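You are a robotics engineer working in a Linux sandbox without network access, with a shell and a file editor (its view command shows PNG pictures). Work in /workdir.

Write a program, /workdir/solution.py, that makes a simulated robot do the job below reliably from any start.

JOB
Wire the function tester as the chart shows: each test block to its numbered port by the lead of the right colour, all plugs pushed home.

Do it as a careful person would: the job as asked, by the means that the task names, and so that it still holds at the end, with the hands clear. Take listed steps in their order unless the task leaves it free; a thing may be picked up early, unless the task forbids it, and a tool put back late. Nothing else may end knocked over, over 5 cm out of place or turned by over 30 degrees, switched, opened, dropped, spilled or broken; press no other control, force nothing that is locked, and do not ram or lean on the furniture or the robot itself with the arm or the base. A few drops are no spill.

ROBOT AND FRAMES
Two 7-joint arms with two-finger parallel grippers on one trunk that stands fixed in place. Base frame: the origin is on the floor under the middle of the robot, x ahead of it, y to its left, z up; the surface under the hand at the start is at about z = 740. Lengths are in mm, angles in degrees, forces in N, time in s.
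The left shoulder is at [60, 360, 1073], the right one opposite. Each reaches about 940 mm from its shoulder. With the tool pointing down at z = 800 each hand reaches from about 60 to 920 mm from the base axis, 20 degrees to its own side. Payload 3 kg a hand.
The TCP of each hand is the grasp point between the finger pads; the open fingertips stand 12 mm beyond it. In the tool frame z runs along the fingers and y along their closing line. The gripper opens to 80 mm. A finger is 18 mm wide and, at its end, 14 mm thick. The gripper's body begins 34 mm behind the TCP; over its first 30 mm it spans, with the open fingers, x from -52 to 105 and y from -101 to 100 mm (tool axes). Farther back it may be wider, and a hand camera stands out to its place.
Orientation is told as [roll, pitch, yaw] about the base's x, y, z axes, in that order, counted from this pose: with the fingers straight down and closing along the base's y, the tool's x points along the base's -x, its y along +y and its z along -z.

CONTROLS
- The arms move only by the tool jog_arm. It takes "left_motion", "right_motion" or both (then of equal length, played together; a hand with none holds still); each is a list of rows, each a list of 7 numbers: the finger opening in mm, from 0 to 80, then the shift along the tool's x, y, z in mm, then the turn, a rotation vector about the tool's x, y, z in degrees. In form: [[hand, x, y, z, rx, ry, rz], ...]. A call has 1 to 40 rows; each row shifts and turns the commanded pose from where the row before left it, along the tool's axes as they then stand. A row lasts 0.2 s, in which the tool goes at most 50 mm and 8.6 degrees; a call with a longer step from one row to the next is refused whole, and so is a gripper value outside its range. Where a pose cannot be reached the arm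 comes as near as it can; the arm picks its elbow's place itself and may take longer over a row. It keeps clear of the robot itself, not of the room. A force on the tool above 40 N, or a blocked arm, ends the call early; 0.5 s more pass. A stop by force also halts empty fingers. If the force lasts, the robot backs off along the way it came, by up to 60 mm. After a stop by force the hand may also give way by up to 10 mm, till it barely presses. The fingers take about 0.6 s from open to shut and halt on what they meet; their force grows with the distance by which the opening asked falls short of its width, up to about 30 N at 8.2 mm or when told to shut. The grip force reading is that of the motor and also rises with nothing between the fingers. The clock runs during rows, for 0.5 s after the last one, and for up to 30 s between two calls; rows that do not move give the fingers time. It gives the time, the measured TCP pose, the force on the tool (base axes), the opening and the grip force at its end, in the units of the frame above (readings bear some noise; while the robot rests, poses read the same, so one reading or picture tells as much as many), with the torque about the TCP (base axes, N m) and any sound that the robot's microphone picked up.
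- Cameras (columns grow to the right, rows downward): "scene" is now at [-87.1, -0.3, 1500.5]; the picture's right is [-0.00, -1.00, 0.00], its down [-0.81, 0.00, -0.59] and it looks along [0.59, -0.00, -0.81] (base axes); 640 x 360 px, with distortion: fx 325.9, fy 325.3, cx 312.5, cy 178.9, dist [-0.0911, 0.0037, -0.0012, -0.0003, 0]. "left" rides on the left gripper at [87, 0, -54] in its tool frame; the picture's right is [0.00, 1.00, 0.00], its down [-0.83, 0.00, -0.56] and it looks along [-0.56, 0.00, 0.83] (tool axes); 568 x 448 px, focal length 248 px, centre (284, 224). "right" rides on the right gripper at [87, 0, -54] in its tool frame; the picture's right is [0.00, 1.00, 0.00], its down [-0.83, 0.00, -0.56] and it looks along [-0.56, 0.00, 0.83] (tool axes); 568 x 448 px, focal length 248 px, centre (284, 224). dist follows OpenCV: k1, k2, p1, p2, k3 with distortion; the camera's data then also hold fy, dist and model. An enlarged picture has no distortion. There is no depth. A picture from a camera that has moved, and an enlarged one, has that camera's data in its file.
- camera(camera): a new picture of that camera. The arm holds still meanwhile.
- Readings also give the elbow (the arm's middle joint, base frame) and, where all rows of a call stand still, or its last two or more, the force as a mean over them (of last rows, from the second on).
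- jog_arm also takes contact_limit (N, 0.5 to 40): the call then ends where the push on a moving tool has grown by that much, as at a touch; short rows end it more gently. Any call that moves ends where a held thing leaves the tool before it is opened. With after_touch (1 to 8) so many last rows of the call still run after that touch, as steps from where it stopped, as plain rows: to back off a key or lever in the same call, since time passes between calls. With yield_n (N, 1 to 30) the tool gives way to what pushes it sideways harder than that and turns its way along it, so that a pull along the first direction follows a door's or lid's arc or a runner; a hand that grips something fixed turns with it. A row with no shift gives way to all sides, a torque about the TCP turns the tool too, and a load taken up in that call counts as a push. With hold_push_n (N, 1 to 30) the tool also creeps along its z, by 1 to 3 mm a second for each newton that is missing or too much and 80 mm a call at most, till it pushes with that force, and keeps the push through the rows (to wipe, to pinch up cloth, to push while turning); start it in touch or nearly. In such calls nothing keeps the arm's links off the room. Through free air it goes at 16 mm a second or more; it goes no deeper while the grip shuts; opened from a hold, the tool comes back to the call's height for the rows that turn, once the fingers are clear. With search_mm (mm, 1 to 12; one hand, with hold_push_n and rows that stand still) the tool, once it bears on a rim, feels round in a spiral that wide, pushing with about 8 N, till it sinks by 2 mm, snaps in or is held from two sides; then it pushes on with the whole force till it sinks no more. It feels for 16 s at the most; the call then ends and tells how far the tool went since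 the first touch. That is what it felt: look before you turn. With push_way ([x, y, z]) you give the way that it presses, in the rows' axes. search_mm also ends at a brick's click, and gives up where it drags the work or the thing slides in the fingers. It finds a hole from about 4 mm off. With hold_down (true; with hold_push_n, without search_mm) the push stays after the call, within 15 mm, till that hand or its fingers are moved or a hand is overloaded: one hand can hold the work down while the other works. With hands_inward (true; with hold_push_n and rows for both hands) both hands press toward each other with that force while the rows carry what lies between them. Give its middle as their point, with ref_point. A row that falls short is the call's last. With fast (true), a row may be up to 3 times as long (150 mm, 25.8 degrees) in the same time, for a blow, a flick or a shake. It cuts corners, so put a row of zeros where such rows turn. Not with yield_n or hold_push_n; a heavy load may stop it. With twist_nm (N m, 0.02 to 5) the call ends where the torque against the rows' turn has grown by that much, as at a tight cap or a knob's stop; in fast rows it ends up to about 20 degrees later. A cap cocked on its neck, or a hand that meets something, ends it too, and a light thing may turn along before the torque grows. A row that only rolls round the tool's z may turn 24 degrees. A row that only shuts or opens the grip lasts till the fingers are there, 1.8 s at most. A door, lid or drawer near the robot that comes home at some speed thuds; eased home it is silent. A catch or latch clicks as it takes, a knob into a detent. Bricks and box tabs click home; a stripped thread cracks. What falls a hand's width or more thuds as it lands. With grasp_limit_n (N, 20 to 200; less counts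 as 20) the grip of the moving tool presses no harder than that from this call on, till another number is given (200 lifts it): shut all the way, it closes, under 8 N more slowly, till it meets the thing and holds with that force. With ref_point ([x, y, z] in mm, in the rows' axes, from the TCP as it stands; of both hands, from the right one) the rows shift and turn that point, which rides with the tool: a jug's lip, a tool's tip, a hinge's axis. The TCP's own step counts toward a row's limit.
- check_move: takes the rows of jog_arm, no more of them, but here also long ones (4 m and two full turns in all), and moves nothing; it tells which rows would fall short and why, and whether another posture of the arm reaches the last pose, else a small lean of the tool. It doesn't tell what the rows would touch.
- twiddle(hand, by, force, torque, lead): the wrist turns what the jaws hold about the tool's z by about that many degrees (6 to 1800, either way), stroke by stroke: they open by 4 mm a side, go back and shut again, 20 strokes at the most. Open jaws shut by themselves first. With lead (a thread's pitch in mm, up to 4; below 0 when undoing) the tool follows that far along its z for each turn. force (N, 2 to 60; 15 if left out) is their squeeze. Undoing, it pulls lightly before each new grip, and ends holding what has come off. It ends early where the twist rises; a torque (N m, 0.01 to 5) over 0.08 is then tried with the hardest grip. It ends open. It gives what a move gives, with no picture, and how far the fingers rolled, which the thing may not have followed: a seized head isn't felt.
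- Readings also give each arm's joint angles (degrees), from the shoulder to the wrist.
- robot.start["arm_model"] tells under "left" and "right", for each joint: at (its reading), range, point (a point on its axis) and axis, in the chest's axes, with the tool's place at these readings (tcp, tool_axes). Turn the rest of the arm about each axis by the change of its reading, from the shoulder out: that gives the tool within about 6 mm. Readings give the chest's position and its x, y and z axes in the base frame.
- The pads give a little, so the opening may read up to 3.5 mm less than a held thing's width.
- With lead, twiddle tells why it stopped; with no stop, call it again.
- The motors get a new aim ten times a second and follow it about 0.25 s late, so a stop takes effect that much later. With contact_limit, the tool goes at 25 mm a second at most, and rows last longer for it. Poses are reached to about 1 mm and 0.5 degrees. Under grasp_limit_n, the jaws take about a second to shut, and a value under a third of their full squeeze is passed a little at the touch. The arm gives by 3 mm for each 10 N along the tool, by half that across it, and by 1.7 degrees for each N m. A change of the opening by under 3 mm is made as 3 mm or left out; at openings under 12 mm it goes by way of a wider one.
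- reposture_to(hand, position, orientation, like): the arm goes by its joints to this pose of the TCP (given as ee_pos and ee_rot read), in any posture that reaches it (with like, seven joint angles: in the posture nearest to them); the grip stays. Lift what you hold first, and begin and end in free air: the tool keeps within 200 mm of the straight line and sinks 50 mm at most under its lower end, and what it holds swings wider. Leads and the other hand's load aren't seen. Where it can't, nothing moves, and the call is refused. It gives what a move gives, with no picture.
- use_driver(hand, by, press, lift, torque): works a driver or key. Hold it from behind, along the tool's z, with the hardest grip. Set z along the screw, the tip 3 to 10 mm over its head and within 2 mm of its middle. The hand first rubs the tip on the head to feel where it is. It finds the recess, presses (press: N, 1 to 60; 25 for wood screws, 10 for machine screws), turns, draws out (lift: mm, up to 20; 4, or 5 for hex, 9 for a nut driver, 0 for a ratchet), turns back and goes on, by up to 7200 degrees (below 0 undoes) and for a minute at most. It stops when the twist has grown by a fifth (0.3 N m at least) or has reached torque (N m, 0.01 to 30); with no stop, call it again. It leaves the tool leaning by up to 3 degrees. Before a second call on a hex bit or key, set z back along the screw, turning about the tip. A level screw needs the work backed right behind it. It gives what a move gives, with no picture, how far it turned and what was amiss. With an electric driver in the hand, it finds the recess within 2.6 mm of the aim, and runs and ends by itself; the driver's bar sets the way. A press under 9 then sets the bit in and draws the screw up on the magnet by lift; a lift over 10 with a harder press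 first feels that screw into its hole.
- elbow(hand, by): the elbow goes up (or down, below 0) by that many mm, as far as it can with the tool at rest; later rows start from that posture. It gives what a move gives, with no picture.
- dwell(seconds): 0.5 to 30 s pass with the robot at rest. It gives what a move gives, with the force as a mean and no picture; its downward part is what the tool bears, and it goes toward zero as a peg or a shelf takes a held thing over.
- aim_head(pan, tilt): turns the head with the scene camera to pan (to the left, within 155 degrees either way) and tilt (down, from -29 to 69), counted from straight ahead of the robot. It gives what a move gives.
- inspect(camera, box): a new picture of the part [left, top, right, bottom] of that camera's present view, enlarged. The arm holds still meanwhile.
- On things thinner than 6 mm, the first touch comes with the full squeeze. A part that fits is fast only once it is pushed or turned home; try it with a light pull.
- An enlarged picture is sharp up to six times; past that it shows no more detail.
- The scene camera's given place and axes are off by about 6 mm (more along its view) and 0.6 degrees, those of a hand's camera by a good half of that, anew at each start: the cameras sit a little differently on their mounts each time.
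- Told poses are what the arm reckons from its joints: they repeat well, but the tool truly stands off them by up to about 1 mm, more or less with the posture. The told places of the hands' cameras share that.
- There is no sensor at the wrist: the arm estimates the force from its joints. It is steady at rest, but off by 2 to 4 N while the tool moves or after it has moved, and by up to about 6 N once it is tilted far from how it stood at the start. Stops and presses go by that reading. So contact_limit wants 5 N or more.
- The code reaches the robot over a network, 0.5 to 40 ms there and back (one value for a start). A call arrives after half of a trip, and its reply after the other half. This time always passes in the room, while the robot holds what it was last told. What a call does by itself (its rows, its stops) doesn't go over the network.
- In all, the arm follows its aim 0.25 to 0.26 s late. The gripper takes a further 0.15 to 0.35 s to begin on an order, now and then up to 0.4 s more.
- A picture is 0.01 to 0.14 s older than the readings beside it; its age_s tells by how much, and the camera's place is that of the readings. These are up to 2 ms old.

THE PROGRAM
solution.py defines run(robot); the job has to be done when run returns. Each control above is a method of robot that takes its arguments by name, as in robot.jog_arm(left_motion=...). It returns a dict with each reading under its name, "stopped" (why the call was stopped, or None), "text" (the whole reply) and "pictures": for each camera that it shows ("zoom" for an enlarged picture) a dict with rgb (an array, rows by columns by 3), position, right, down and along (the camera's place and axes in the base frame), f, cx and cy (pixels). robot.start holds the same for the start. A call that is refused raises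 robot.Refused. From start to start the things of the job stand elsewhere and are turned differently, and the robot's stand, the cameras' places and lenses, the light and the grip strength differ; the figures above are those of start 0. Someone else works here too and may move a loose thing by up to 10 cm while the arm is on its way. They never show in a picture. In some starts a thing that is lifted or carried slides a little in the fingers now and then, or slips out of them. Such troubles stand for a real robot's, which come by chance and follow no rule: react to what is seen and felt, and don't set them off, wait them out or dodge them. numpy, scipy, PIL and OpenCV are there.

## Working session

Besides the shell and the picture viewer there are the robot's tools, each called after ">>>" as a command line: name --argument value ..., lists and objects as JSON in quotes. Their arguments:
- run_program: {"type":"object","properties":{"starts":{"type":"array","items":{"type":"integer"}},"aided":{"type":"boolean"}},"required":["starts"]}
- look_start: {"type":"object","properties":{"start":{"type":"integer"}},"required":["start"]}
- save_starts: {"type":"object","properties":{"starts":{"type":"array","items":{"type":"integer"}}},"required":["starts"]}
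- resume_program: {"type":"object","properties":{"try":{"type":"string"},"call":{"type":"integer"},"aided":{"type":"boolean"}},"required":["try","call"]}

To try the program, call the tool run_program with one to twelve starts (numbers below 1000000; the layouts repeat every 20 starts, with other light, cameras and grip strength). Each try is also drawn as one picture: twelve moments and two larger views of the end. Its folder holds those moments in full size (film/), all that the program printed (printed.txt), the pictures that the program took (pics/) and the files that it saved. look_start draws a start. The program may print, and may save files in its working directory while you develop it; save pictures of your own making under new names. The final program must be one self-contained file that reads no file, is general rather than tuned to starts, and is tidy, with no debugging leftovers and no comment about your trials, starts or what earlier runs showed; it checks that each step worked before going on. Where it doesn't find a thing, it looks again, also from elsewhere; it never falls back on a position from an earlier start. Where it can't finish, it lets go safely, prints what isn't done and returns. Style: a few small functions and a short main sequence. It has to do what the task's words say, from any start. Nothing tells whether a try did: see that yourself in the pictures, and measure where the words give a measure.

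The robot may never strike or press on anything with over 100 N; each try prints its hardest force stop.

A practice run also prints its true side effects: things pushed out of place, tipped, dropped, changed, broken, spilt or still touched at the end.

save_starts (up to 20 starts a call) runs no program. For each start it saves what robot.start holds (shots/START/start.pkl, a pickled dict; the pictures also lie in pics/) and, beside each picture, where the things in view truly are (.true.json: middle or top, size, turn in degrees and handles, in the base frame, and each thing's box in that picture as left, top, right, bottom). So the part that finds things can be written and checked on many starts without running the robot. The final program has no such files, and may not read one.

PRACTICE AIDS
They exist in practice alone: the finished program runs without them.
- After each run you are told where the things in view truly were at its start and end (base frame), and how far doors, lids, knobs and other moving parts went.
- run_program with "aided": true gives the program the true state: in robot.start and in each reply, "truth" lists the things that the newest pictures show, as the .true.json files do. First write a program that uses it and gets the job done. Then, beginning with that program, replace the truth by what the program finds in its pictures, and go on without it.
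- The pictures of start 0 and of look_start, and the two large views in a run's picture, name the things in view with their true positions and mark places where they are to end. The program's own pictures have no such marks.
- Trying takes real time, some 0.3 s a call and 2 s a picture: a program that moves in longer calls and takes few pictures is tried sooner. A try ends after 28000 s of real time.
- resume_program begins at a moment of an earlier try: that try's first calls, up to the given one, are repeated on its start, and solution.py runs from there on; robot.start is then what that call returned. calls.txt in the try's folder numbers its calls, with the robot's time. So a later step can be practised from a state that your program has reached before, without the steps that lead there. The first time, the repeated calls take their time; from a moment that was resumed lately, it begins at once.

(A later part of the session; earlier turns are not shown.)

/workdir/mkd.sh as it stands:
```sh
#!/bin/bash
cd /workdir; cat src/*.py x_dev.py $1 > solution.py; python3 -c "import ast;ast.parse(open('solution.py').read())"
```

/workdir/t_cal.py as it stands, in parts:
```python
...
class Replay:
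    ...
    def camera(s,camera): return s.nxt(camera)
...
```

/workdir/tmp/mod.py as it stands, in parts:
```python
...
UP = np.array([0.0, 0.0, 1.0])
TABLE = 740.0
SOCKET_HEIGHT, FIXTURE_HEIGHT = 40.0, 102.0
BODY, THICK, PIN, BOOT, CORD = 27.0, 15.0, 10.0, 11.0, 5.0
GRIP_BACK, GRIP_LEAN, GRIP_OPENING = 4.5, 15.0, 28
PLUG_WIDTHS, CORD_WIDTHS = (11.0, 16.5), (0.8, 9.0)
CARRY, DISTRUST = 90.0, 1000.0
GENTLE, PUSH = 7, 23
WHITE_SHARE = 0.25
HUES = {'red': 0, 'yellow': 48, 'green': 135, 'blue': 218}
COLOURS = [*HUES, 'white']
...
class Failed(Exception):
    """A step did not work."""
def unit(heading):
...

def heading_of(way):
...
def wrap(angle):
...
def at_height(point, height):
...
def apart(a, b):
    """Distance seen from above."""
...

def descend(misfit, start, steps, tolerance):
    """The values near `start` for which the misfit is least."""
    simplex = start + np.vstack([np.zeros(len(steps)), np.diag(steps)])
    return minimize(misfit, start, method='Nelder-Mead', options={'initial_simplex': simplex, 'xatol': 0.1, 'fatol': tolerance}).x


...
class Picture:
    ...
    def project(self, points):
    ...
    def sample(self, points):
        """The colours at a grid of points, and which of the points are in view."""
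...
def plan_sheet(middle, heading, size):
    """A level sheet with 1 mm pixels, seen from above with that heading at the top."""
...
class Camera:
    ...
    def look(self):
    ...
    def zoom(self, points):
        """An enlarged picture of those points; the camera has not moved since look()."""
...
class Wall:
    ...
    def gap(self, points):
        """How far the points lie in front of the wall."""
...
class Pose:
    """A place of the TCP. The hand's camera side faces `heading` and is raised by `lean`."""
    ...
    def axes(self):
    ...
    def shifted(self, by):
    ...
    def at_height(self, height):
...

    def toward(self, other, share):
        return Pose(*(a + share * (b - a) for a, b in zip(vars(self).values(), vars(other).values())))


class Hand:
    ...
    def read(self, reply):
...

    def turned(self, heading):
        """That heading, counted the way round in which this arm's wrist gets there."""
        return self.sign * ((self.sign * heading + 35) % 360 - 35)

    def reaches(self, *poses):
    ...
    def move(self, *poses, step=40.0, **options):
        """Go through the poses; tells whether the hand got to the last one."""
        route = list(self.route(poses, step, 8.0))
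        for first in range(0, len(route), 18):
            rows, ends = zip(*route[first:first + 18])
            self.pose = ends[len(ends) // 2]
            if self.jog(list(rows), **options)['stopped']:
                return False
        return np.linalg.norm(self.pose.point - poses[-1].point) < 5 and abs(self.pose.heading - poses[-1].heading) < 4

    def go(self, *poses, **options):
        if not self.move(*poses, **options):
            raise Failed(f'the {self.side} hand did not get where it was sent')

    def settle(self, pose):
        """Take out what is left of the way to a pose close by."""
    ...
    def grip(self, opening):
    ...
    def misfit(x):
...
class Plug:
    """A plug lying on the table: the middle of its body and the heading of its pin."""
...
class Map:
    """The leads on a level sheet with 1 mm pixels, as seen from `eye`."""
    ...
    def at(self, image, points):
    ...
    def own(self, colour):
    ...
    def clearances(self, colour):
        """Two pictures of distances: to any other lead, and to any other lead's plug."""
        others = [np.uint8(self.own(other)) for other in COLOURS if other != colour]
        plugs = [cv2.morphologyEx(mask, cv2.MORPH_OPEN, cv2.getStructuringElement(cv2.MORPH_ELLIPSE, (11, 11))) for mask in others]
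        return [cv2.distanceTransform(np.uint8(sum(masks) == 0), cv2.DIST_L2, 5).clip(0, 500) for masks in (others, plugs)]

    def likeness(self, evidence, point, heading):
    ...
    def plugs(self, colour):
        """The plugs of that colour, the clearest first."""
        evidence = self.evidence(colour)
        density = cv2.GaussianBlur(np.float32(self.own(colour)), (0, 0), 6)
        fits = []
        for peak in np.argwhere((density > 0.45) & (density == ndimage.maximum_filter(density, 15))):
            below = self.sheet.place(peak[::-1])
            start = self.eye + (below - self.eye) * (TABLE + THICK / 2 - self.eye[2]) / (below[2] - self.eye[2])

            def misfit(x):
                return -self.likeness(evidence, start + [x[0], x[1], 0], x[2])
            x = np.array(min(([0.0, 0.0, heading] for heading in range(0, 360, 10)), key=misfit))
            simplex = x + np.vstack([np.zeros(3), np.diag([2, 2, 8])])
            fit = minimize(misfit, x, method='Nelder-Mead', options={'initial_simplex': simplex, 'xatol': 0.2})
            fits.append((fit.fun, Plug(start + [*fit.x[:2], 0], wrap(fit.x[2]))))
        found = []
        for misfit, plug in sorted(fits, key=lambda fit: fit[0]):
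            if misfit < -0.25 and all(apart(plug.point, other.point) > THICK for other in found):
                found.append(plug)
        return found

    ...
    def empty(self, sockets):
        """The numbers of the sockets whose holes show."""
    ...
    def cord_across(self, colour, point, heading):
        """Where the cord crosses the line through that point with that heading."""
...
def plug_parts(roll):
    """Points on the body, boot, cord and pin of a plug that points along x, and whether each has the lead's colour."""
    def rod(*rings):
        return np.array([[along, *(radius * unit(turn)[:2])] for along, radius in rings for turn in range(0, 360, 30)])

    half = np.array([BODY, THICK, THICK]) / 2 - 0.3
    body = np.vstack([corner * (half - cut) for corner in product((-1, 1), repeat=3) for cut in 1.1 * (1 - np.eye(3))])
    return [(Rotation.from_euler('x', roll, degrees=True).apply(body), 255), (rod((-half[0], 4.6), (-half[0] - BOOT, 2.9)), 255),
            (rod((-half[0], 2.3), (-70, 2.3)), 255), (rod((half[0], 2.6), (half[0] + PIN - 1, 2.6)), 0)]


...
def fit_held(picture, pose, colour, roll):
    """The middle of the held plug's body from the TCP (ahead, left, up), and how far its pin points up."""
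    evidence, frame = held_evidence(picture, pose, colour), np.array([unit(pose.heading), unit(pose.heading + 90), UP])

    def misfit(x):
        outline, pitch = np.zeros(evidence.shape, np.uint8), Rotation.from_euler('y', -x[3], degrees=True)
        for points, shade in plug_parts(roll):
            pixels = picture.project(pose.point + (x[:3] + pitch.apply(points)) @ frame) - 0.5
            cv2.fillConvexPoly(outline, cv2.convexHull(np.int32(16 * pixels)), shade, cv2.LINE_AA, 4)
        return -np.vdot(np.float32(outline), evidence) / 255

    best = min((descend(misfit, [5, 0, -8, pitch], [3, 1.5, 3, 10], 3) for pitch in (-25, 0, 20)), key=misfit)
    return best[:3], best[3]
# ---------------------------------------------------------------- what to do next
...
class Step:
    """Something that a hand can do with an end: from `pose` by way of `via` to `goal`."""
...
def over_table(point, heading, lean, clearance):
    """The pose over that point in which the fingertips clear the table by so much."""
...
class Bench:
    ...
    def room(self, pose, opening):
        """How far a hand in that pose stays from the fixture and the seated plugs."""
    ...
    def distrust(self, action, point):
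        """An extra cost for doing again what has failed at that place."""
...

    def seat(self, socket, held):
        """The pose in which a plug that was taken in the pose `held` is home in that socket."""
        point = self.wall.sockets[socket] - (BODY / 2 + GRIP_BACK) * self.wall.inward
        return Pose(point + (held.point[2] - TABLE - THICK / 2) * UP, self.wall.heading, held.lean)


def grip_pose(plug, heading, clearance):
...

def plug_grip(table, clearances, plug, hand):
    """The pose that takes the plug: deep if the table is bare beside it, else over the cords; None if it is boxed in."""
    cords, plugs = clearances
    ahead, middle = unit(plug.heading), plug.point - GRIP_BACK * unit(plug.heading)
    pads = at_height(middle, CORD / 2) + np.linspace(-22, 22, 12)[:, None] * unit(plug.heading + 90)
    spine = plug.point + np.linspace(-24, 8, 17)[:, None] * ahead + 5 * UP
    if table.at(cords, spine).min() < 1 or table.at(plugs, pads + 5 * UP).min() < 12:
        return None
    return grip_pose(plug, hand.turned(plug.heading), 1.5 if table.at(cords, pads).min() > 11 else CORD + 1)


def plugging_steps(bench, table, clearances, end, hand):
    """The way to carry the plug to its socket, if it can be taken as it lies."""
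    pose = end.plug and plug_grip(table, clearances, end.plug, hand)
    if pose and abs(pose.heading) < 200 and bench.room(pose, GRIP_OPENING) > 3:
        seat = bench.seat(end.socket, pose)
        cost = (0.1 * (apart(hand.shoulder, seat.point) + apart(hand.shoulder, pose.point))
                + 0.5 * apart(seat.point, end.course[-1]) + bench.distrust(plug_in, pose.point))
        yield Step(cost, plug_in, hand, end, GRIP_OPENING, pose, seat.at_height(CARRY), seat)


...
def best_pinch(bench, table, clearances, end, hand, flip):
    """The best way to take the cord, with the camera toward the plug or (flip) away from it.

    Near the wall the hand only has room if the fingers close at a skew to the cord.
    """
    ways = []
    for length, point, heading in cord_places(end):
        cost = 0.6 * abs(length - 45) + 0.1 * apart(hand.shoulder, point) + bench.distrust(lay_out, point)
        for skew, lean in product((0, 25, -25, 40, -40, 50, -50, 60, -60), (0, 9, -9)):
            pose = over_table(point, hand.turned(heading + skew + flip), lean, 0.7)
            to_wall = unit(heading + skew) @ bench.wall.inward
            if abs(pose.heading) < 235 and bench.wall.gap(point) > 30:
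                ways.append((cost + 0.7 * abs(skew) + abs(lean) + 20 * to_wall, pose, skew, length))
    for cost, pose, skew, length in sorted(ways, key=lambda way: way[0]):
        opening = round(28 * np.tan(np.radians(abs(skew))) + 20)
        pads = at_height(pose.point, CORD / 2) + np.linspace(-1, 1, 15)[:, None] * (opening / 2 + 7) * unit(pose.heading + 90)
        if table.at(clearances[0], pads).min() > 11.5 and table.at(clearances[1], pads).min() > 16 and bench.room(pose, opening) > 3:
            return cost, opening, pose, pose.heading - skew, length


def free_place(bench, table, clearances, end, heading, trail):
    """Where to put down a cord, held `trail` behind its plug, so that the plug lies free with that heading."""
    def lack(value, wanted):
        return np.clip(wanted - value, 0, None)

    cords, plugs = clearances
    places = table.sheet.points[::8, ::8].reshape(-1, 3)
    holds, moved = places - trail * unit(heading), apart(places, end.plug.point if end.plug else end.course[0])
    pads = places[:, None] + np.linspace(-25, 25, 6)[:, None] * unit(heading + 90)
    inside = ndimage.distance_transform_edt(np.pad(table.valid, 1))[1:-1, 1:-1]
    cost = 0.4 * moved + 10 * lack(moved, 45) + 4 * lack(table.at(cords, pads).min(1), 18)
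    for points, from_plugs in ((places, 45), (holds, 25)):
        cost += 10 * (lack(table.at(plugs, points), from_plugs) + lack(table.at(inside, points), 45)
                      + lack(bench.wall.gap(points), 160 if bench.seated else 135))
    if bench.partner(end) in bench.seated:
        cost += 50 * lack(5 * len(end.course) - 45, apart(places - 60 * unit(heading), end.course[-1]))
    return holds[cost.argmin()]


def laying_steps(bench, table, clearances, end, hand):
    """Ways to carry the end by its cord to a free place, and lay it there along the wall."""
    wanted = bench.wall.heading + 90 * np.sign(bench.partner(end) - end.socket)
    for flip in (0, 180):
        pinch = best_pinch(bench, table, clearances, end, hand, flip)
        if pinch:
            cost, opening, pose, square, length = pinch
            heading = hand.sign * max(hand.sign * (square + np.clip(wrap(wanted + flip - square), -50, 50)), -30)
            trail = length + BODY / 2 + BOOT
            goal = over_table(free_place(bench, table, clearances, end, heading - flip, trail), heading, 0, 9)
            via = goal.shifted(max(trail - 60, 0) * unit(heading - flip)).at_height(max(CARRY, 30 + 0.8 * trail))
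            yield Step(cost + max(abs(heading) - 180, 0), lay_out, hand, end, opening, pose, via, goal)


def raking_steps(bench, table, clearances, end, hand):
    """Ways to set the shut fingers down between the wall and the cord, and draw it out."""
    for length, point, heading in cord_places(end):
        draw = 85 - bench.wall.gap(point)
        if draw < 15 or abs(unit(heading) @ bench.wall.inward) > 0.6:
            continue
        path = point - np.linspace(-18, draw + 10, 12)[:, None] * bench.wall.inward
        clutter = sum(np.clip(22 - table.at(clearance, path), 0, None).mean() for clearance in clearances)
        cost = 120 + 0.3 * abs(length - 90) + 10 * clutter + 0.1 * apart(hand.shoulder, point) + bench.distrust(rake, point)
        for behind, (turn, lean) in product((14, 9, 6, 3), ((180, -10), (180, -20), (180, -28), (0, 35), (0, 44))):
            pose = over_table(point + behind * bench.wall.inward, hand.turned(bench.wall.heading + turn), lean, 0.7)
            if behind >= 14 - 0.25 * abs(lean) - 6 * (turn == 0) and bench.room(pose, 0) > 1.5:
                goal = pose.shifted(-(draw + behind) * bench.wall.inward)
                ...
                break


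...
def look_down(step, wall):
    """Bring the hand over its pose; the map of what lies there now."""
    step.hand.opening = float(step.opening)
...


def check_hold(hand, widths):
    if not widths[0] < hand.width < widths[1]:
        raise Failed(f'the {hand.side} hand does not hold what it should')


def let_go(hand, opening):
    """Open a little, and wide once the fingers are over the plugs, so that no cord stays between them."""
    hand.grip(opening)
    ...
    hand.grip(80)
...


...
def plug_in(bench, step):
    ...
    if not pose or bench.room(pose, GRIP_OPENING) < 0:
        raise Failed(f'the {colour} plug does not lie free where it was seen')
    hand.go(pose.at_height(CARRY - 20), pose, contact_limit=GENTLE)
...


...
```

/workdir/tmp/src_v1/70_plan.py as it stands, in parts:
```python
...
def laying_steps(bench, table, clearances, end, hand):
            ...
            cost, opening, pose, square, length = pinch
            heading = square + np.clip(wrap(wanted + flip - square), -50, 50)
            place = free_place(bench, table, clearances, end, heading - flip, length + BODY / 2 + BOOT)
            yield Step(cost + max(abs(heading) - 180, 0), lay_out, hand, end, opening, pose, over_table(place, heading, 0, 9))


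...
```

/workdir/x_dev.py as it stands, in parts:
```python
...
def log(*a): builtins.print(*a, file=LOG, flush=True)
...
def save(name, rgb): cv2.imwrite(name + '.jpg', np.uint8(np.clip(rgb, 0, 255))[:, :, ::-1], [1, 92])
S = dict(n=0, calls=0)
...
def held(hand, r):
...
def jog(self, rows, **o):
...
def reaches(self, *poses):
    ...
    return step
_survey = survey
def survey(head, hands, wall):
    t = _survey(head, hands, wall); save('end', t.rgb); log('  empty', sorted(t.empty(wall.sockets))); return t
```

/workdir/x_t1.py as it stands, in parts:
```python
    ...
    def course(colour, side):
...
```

View /workdir/tmp/a.png

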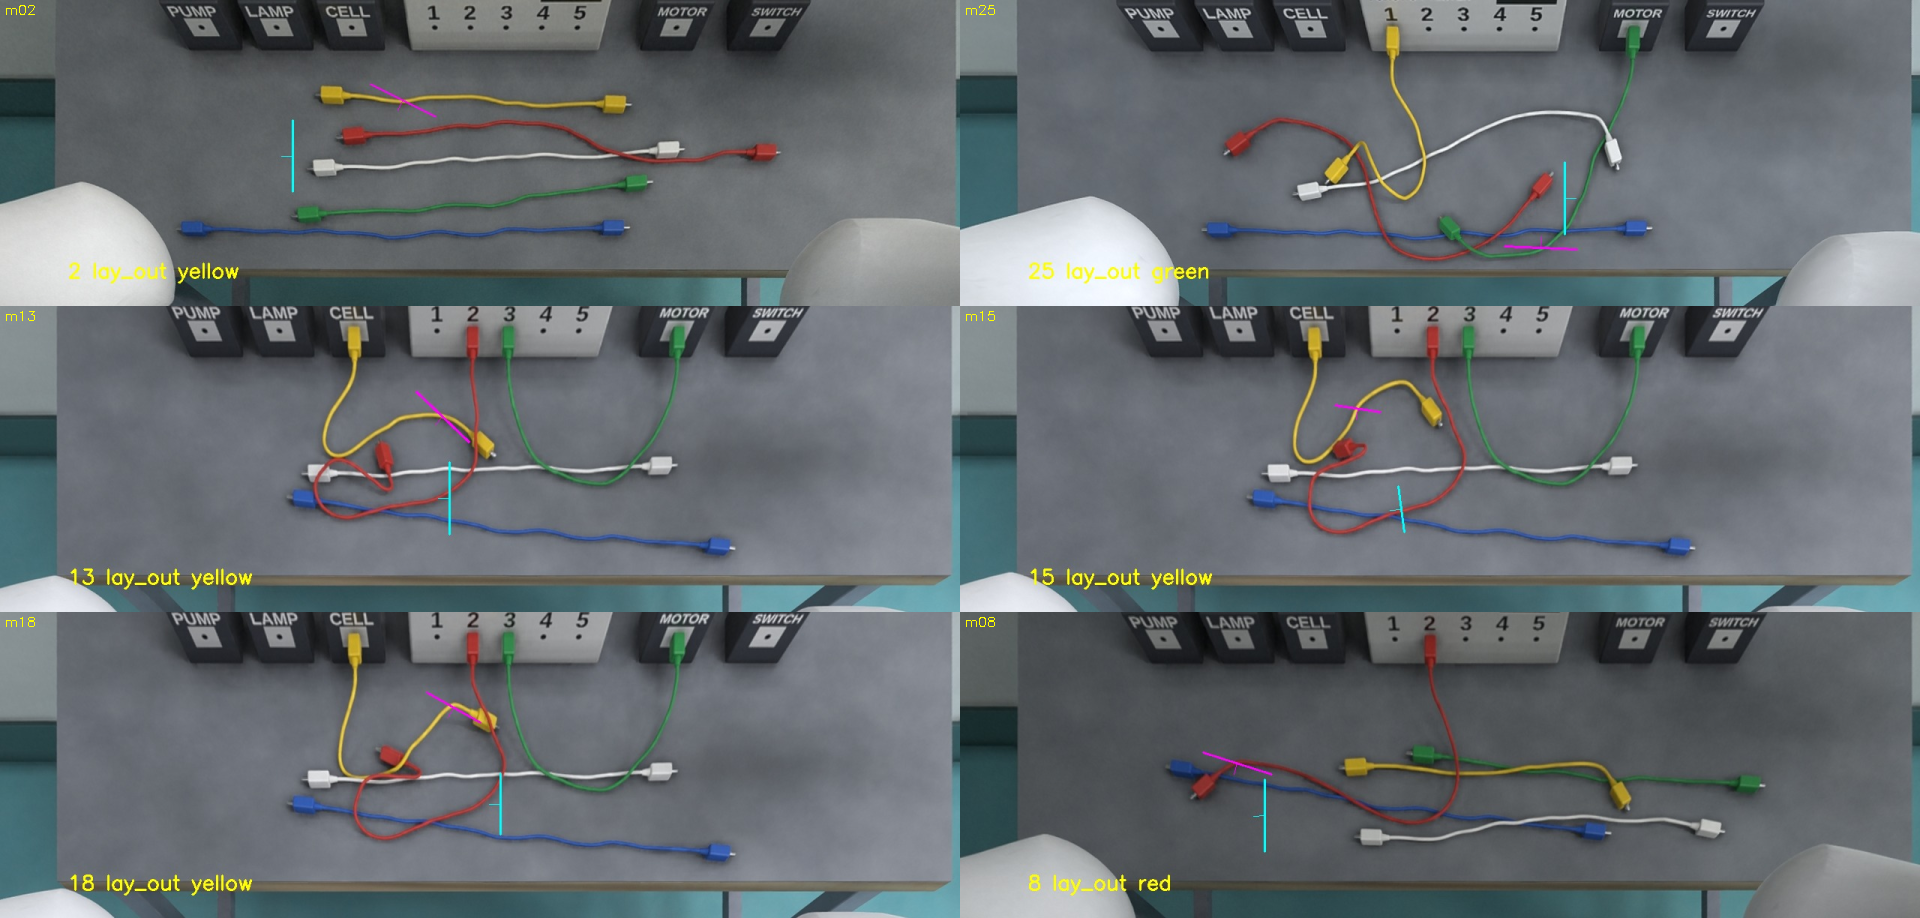

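```bash
cd /workdir && rm -rf tmp/src_v2 && cp -r src tmp/src_v2 && python3 - <<'EOF'
def edit(name, *pairs):
    p=f'/workdir/src/{name}.py'; s=open(p).read()
    for a,b in pairs:
        assert s.count(a)==1,(name,a,s.count(a))
        s=s.replace(a,b)
    open(p,'w').write(s)
edit('10_head', ("\nWHITE_SHARE = 0.25",""), ("(11.0, 16.5), (0.8, 9.0)","(11.0, 21.5), (0.8, 9.0)"), ("= 4.5, 15.0, 28","= 3.5, 15.0, 28"),
 ('''def descend(''','''def lack(value, wanted):
    return np.clip(wanted - value, 0, None)


def descend('''))
edit('65_held', ("WHITE_SHARE","0.25"), ("np.array([BODY, THICK, THICK]) / 2 - 0.3","np.array([BODY, THICK - 0.6, THICK - 0.6]) / 2"), ("1.1 * (1","1.6 * (1"),
  ("(half[0], 2.6), (half[0] + PIN - 1, 2.6)","(half[0], 2.5), (half[0] + PIN - 1, 2.5)"),
  ('''    """The middle of the held plug's body from the TCP (ahead, left, up), and how far its pin points up."""''','''    """Where the root of the held plug's pin is in the tool frame, and the lean of the hand that makes the plug level."""'''),
  ('''    best = min((descend(misfit, [5, 0, -8, pitch], [3, 1.5, 3, 10], 3) for pitch in (-25, 0, 20)), key=misfit)
    return best[:3], best[3]''','''    ahead, _, up, pitch = min((descend(misfit, [5, 0, -8, pitch], [3, 1.5, 3, 10], 3) for pitch in (-25, 0, 20)), key=misfit)
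    cos, sin, _ = unit(pitch)
    return [ahead + BODY / 2 * cos, 0, up + BODY / 2 * sin] @ frame @ pose.axes, pose.lean - pitch'''))
edit('40_hand',
 ('''    def toward(self''','''    def distance(self, other):
        """How far off the other pose is, with a degree counted as a millimetre."""
        return np.linalg.norm([*(self.point - other.point), self.heading - other.heading, self.lean - other.lean])

    def toward(self'''),
 ('''    def turned(self, heading):
        """That heading, counted the way round in which this arm's wrist gets there."""
        return self.sign * ((self.sign * heading + 35) % 360 - 35)
''','''    def turned(self, heading, point):
        """That heading, counted the way round in which this arm's wrist gets there over that point."""
        middle = heading_of(point - self.shoulder) + 152 * self.sign
        return middle + wrap(heading - middle)

    def strain(self, point):
        """A cost for working far from the shoulder, or close under it."""
        return 0.1 * apart(point, self.shoulder) + lack(apart(point, self.shoulder), 370)
'''),
 ('''        return np.linalg.norm(self.pose.point - poses[-1].point) < 5 and abs(self.pose.heading - poses[-1].heading) < 4

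    def go(self, *poses, **options):
        if not self.move(*poses, **options):
            raise Failed(f'the {self.side} hand did not get where it was sent')
''','''        return self.pose.distance(poses[-1]) < 5

    def go(self, *poses):
        """Go through free air."""
        if not self.move(*poses) and (self.reply['stopped'] or not self.move(poses[-1])):
            raise Failed(f'the {self.side} hand did not get where it was sent')

    def ease(self, *poses):
        """Go gently, stopping at every touch or tug; after one, go on only as long as that gains way."""
        for pose in poses:
            left = np.inf
            while not self.move(pose, contact_limit=GENTLE) and self.pose.distance(pose) > 5.5:
                before, left = left, self.pose.distance(pose)
                if before - left < 8:
                    raise Failed(f'the {self.side} hand is held back')
'''))
edit('60_map',
 ('''        """Two pictures of distances: to any other lead, and to any other lead's plug."""''','''        """Three pictures of distances: to any other lead, to any other lead's plug, and to this lead."""'''),
 ('''        return [cv2.distanceTransform(np.uint8(sum(masks) == 0), cv2.DIST_L2, 5).clip(0, 500) for masks in (others, plugs)]''',
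  '''        return [cv2.distanceTransform(np.uint8(sum(masks) == 0), cv2.DIST_L2, 5).clip(0, 500)
                for masks in (others, plugs, [self.own(colour)])]'''),
 ('''            x = np.array(min(([0.0, 0.0, heading] for heading in range(0, 360, 10)), key=misfit))
            simplex = x + np.vstack([np.zeros(3), np.diag([2, 2, 8])])
            fit = minimize(misfit, x, method='Nelder-Mead', options={'initial_simplex': simplex, 'xatol': 0.2})
            fits.append((fit.fun, Plug(start + [*fit.x[:2], 0], wrap(fit.x[2]))))''',
  '''            x = descend(misfit, min(([0.0, 0.0, heading] for heading in range(0, 360, 10)), key=misfit), [2, 2, 8], 0.001)
            fits.append((misfit(x), Plug(start + [*x[:2], 0], wrap(x[2]))))'''))
edit('70_plan',
 ('''    def seat(self, socket, held):
        """The pose in which a plug that was taken in the pose `held` is home in that socket."""
        point = self.wall.sockets[socket] - (BODY / 2 + GRIP_BACK) * self.wall.inward
        return Pose(point + (held.point[2] - TABLE - THICK / 2) * UP, self.wall.heading, held.lean)
''','''    def before(self, socket, gap, height):
        """A pose in front of that socket."""
        return Pose(at_height(self.wall.sockets[socket] - gap * self.wall.inward, height), self.wall.heading, GRIP_LEAN)

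    def seat(self, socket):
        """The pose of a hand that holds a plug which is home in that socket."""
        return self.before(socket, BODY / 2 + GRIP_BACK, SOCKET_HEIGHT + 8)
'''),
 ('''def plug_grip(table, clearances, plug, hand):''','''def plug_grip(table, clearances, plug, heading):'''),
 ('''    cords, plugs = clearances
    ahead, middle''','''    cords, plugs, _ = clearances
    ahead, middle'''),
 ("grip_pose(plug, hand.turned(plug.heading), 1.5 if","grip_pose(plug, heading, 1.5 if"),
 ('''    pose = end.plug and plug_grip(table, clearances, end.plug, hand)''','''    pose = end.plug and plug_grip(table, clearances, end.plug, hand.turned(end.plug.heading, end.plug.point))'''),
 ('''        seat = bench.seat(end.socket, pose)
        cost = (0.1 * (apart(hand.shoulder, seat.point) + apart(hand.shoulder, pose.point))
                + 0.5 * apart(seat.point, end.course[-1]) + bench.distrust(plug_in, pose.point))
        yield Step(cost, plug_in, hand, end, GRIP_OPENING, pose, seat.at_height(CARRY), seat)''',
  '''        seat = bench.seat(end.socket)
        cost = (hand.strain(seat.point) + hand.strain(pose.point) + 0.5 * apart(seat.point, end.course[-1])
                + bench.distrust(plug_in, pose.point))
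        yield Step(cost, plug_in, hand, end, GRIP_OPENING, pose, bench.before(end.socket, 90, CARRY), seat)'''),
 ("cost = 0.6 * abs(length - 45) + 0.1 * apart(hand.shoulder, point) + bench","cost = 0.6 * abs(length - 30) + hand.strain(point) + bench"),
 ("hand.turned(heading + skew + flip), lean, 0.7)","hand.turned(heading + skew + flip, point), lean, PINCH_CLEARANCE)"),
 ('''        if table.at(clearances[0], pads).min() > 11.5 and table.at(clearances[1], pads).min() > 16 and bench.room(pose, opening) > 3:''',
  '''        cords, plugs, own = (table.at(clearance, pads) for clearance in clearances)
        if cords.min() > 11.5 and plugs.min() > 16 and own[[0, -1]].min() > 12 and bench.room(pose, opening) > 3:'''),
 ('''def free_place(bench, table, clearances, end, heading, trail):
    """Where to put down a cord, held `trail` behind its plug, so that the plug lies free with that heading."""
    def lack(value, wanted):
        return np.clip(wanted - value, 0, None)

    cords, plugs = clearances
    places = table.sheet.points[::8, ::8].reshape(-1, 3)
    holds, moved = places - trail * unit(heading), apart(places, end.plug.point if end.plug else end.course[0])
''','''def free_place(bench, table, clearances, end, heading, length):
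    """Where to put down a cord, held that far from its boot, so that the plug lies free with that heading.

    The cord behind the hand is to be drawn rather than pushed, and is to keep off the other plugs.
    """
    cords, plugs, _ = clearances
    places = table.sheet.points[::8, ::8].reshape(-1, 3)
    holds = places - (length + BODY / 2 + BOOT) * unit(heading)
    moved = apart(places, end.plug.point if end.plug else end.course[0])
    behind = end.course[int(length / 5):][:40]
'''),
 ('''    for points, from_plugs in''','''    cost += 1.5 * lack(apart(holds, behind[-1]), apart(behind[0], behind[-1]) - 10)
    cost += 3 * lack(table.at(plugs, np.linspace(holds, behind[-1], 8)[1:5]).min(0), 25)
    for points, from_plugs in'''),
 ('''            heading = hand.sign * max(hand.sign * (square + np.clip(wrap(wanted + flip - square), -50, 50)), -30)
            trail = length + BODY / 2 + BOOT
            goal = over_table(free_place(bench, table, clearances, end, heading - flip, trail), heading, 0, 9)
''','''            heading = square + np.clip(wrap(wanted + flip - square), -50, 50)
            trail = length + BODY / 2 + BOOT
            goal = over_table(free_place(bench, table, clearances, end, heading - flip, length), heading, 0, 4)
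'''),
 ("clutter = sum(np.clip(22 - table.at(clearance, path), 0, None).mean() for clearance in clearances)","clutter = sum(lack(table.at(clearance, path), 22).mean() for clearance in clearances[:2])"),
 ("10 * clutter + 0.1 * apart(hand.shoulder, point) + bench","10 * clutter + hand.strain(point) + bench"),
 ("hand.turned(bench.wall.heading + turn), lean, 0.7)","hand.turned(bench.wall.heading + turn, point), lean, PINCH_CLEARANCE)"))
edit('10_head', ("CARRY, DISTRUST = 90.0, 1000.0","CARRY, PINCH_CLEARANCE, DISTRUST = 90.0, 1.0, 1000.0"))
EOF
cat > src/80_steps.py <<'EOF'


# ---------------------------------------------------------------- the steps

def look_down(step, wall):
    """Bring the hand over its pose; the map of what lies there now."""
    step.hand.opening = float(step.opening)
    step.hand.go(step.pose.at_height(150), step.pose.at_height(CARRY))
    picture = step.hand.camera.look()
    sheet = plan_sheet(at_height(step.pose.point, CORD / 2), step.pose.heading, (120, 120))
    return Map(sheet, *picture.sample(sheet.points), picture.position, wall)


def check_hold(hand, widths):
    if not widths[0] < hand.width < widths[1]:
        raise Failed(f'the {hand.side} hand does not hold what it should')


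def let_go(hand, opening):
    """Open a little, and wide once the fingers are over the plugs, so that no cord stays between them."""
    hand.grip(opening)
    hand.move(hand.pose.shifted(25 * UP), step=15)
    hand.grip(80)
    hand.move(hand.pose.at_height(150), step=20)


def put_down(hand, pose, opening):
    """Set what the hand may hold down in that pose, and let go."""
    if hand.width > 1 and apart(hand.pose.point, pose.point) > 5:
        hand.move(hand.pose.at_height(CARRY), pose.at_height(CARRY), contact_limit=GENTLE)
    if hand.width > 1:
        hand.move(hand.pose.at_height(pose.point[2] - TABLE + 1), contact_limit=GENTLE)
    let_go(hand, opening)


def take_aim(bench, hand, end):
    """Look at the plug in the hand; the pose that holds it level, with its pin a little before its socket."""
    check_hold(hand, PLUG_WIDTHS)
    hand.camera.look()
    picture = hand.camera.zoom(hand.pose.point + np.array(list(product((-20, 42), (-15, 15), (-8, 25)))) @ hand.axes.T)
    root, level = fit_held(picture, hand.pose, end.colour, 45 * (hand.width > THICK + 2))
    for more in (0, 2, -2, 4, -4, 6):
        seat = Pose(bench.wall.sockets[end.socket], bench.wall.heading, level + more)
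        seat = seat.shifted(-seat.axes @ root)
        if 0 < seat.lean < 60 and bench.room(seat, THICK) > 0.5 and hand.reaches(seat):
            return seat.shifted(-(PIN + 12) * bench.wall.inward)
    raise Failed(f'the {end.colour} plug sits askew in the fingers')


def press(hand, wall, way):
    """Push toward the wall till the plug stands firm; tells whether it was heard to snap in."""
    ahead = [0.0, *map(float, 2 * hand.axes.T @ wall.inward), 0.0, 0.0, 0.0]
    return 'snap' in hand.jog([ahead] * (way // 2), contact_limit=PUSH)['text']


def push_home(bench, step):
    """Push the plug into its socket; where the pin meets the rim, draw back, look again and aim a little beside."""
    hand, wall = step.hand, bench.wall
    for aside, up in ((0, 0), (0, -2.5), (0, 2.5), (3.5, 0), (-3.5, 0)):
        ready = take_aim(bench, hand, step.end).shifted(aside * wall.right + up * UP)
        hand.ease(ready)
        hand.settle(ready)
        check_hold(hand, PLUG_WIDTHS)
        if press(hand, wall, 40):
            return
        hand.move(hand.pose.shifted((wall.gap(hand.pose.point) - wall.gap(ready.point)) * wall.inward), step=10)
        hand.ease(step.via)
    raise Failed(f'the {step.end.colour} plug did not snap in')


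def plug_in(bench, step):
    """Take the plug, carry it before its socket and push it home."""
    hand, colour = step.hand, step.end.colour
    view = look_down(step, bench.wall)
    plugs = [plug for plug in view.plugs(colour)
             if apart(plug.point, step.end.plug.point) < 15 and abs(wrap(plug.heading - step.pose.heading)) < 30]
    pose = plugs and plug_grip(view, view.clearances(colour), plugs[0], step.pose.heading + wrap(plugs[0].heading - step.pose.heading))
    if not pose or bench.room(pose, GRIP_OPENING) < 0:
        raise Failed(f'the {colour} plug does not lie free where it was seen')
    hand.ease(pose.at_height(CARRY - 30), pose)
    hand.grip(0)
    try:
        check_hold(hand, PLUG_WIDTHS)
        hand.ease(pose.at_height(CARRY), step.via)
        pose = bench.before(step.end.socket, 110, pose.point[2] - TABLE)
        push_home(bench, step)
    except Failed:
        put_down(hand, pose, GRIP_OPENING)
        raise
    bench.seated.add(step.end.socket)
    let_go(hand, GRIP_OPENING)


def lay_out(bench, step):
    """Take the cord near its plug, and lay that end down where the plug can be taken."""
    hand = step.hand
    middle = look_down(step, bench.wall).cord_across(step.end.colour, step.pose.point, step.pose.heading + 90)
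    pose = over_table(middle, step.pose.heading, step.pose.lean, PINCH_CLEARANCE)
    if bench.room(pose, step.opening) < 1:
        pose = step.pose
    hand.ease(pose.at_height(CARRY - 30), pose)
    hand.grip(0)
    try:
        check_hold(hand, CORD_WIDTHS)
        hand.ease(pose.at_height(CARRY), step.via)
        check_hold(hand, CORD_WIDTHS)
    except Failed:
        put_down(hand, pose, step.opening)
        raise
    hand.move(step.goal, contact_limit=GENTLE)
    let_go(hand, 24)


def rake(bench, step):
    """Draw the cord away from the wall with the shut fingers."""
    hand = step.hand
    hand.opening = 0.0
    hand.go(step.pose.at_height(150), step.pose.at_height(CARRY))
    hand.ease(step.pose, step.goal)
    hand.move(step.goal.shifted(4 * bench.wall.inward).at_height(CARRY), step=15)
EOF
python3 - <<'EOF'
p='/workdir/x_dev.py'; s=open(p).read()
s=s[:s.index('_survey = survey')]+'''_survey = survey
def survey(head, hands, wall):
    t = _survey(head, hands, wall); save('end', t.rgb)
    tr = head.robot.camera(camera='scene').get('truth', []) if 'truth' in head.robot.start else []
    g = {int(apart(wall.sockets, p['centre']).argmin()): round(float(wall.gap(np.array(p['centre']))), 1) for p in tr if p['name'].endswith(' plug') and abs(p['centre'][2] - 780) < 3 and wall.gap(np.array(p['centre'])) < 25}
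    log('  empty', sorted(t.empty(wall.sockets)), 'GAPS', dict(sorted(g.items()))); return t
_fit = fit_held
def fit_held(picture, pose, colour, roll):
    root, level = _fit(picture, pose, colour, roll); w = pose.axes @ root; pitch = pose.lean - level; c, s, _ = unit(pitch)
    S['f'] = S.get('f', 0) + 1; im = picture.rgb.copy(); cv2.circle(im, tuple(int(v) for v in picture.project(pose.point + w)), 4, (255, 0, 255), -1)
    save(f"f{S['n']:02d}_{S['f']:02d}", im)
    log(f"  FIT {colour[0]} {w @ unit(pose.heading) - 13.5 * c:.1f} {w[2] - 13.5 * s:.1f} t{90 + pitch:.1f} roll {roll}"); return root, level
'''
open(p,'w').write(s)
EOF
cat t_first.py; ./mkd.sh
```

```text
import numpy as np, cv2, types, time, sys
from fake import module, Fake
m=module(); np.set_printoptions(precision=0,suppress=True)
import pickle
start=pickle.load(open('shots/0/start.pkl','rb'))
rob=types.SimpleNamespace(start=start)
hands=[m.Hand(rob,s) for s in m.SIDES]; m.Hand.reaches=lambda *a:True
W={'red':[0,4],'blue':[1,6],'yellow':[2,3],'green':[5,8],'white':[7,9]}
for n in range(20):
    r=Fake(n); head=m.Camera(r,'scene'); head.look(); wall=m.find_wall(head)
    M=m.survey(head,hands,wall); t=time.time(); b=m.Bench(wall,W,[0,1,2,8,9],[3,4,5,6,7])
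    s=m.next_step(b,M,hands)
    print(n,s.action.__name__,s.end.colour,s.end.socket,s.hand.side,round(s.cost),s.opening,s.pose.point,round(s.pose.heading),s.pose.lean,'gap',round(wall.gap(s.pose.point)),s.goal.point,round(s.goal.heading),round(time.time()-t,1))
```

```bash
cd /workdir && python3 t_first.py
```

```text
0 lay_out red 0 right 149 68 [467. 260. 754.] -154 -9 gap 58 [385. 258. 756.] -90 1.6
1 lay_out red 0 left 103 68 [445. 344. 754.] 147 -9 gap 70 [375. 414. 756.] 90 2.1
2 lay_out red 4 right 65 68 [ 443. -315.  753.] -142 0 gap 91 [ 346. -297.  756.] -90 1.2
3 lay_out yellow 2 left 71 68 [427.  97. 753.] 145 0 gap 79 [269. 100. 756.] 90 1.0
4 lay_out red 0 left 79 68 [499. 236. 754.] 151 -9 gap 67 [370. 233. 756.] 90 1.5
5 lay_out white 9 right 82 68 [ 587. -133.  753.] -150 0 gap 81 [ 489. -308.  756.] -90 1.9
6 lay_out red 0 left 80 68 [532. 318. 753.] 141 0 gap 87 [479. 413. 756.] 90 1.6
7 lay_out red 4 right 74 43 [ 501. -268.  753.] -126 0 gap 103 [ 392. -332.  756.] -91 1.1
8 lay_out red 4 right 79 20 [ 447. -236.  753.] -83 0 gap 114 [ 389. -341.  756.] -91 1.1
9 lay_out red 0 left 54 43 [433. 226. 753.] 134 0 gap 94 [339. 294. 756.] 90 1.8
10 lay_out yellow 2 left 69 68 [488. 251. 753.] 150 0 gap 84 [408. 282. 756.] 89 1.1
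11 lay_out blue 6 right 55 20 [ 416. -106.  753.] -74 0 gap 109 [ 384. -115.  756.] -90 1.2
12 lay_out green 5 left 85 33 [487. 197. 754.] 52 9 gap 82 [333. 228. 756.] 91 1.4
13 lay_out green 8 right 62 20 [ 472. -216.  753.] -73 0 gap 109 [ 442. -238.  756.] -90 1.9
14 lay_out red 4 right 73 53 [ 529. -144.  753.] -131 0 gap 83 [ 392. -243.  756.] -90 2.0
15 lay_out red 4 right 57 43 [ 422. -142.  753.] -129 0 gap 93 [ 375. -162.  756.] -89 1.0
16 lay_out white 9 right 62 53 [ 493. -334.  753.] -143 0 gap 88 [ 441. -345.  756.] -90 1.7
17 lay_out yellow 2 left 99 68 [603. 133. 754.] 151 -9 gap 67 [425. 160. 756.] 91 1.5
18 rake yellow 2 left 203 0 [530.  52. 756.] 180 -28 gap 29 [474.  52. 756.] 180 1.6
19 lay_out red 0 left 87 68 [507. 212. 754.] 149 -9 gap 67 [435. 288. 756.] 90 1.4
```

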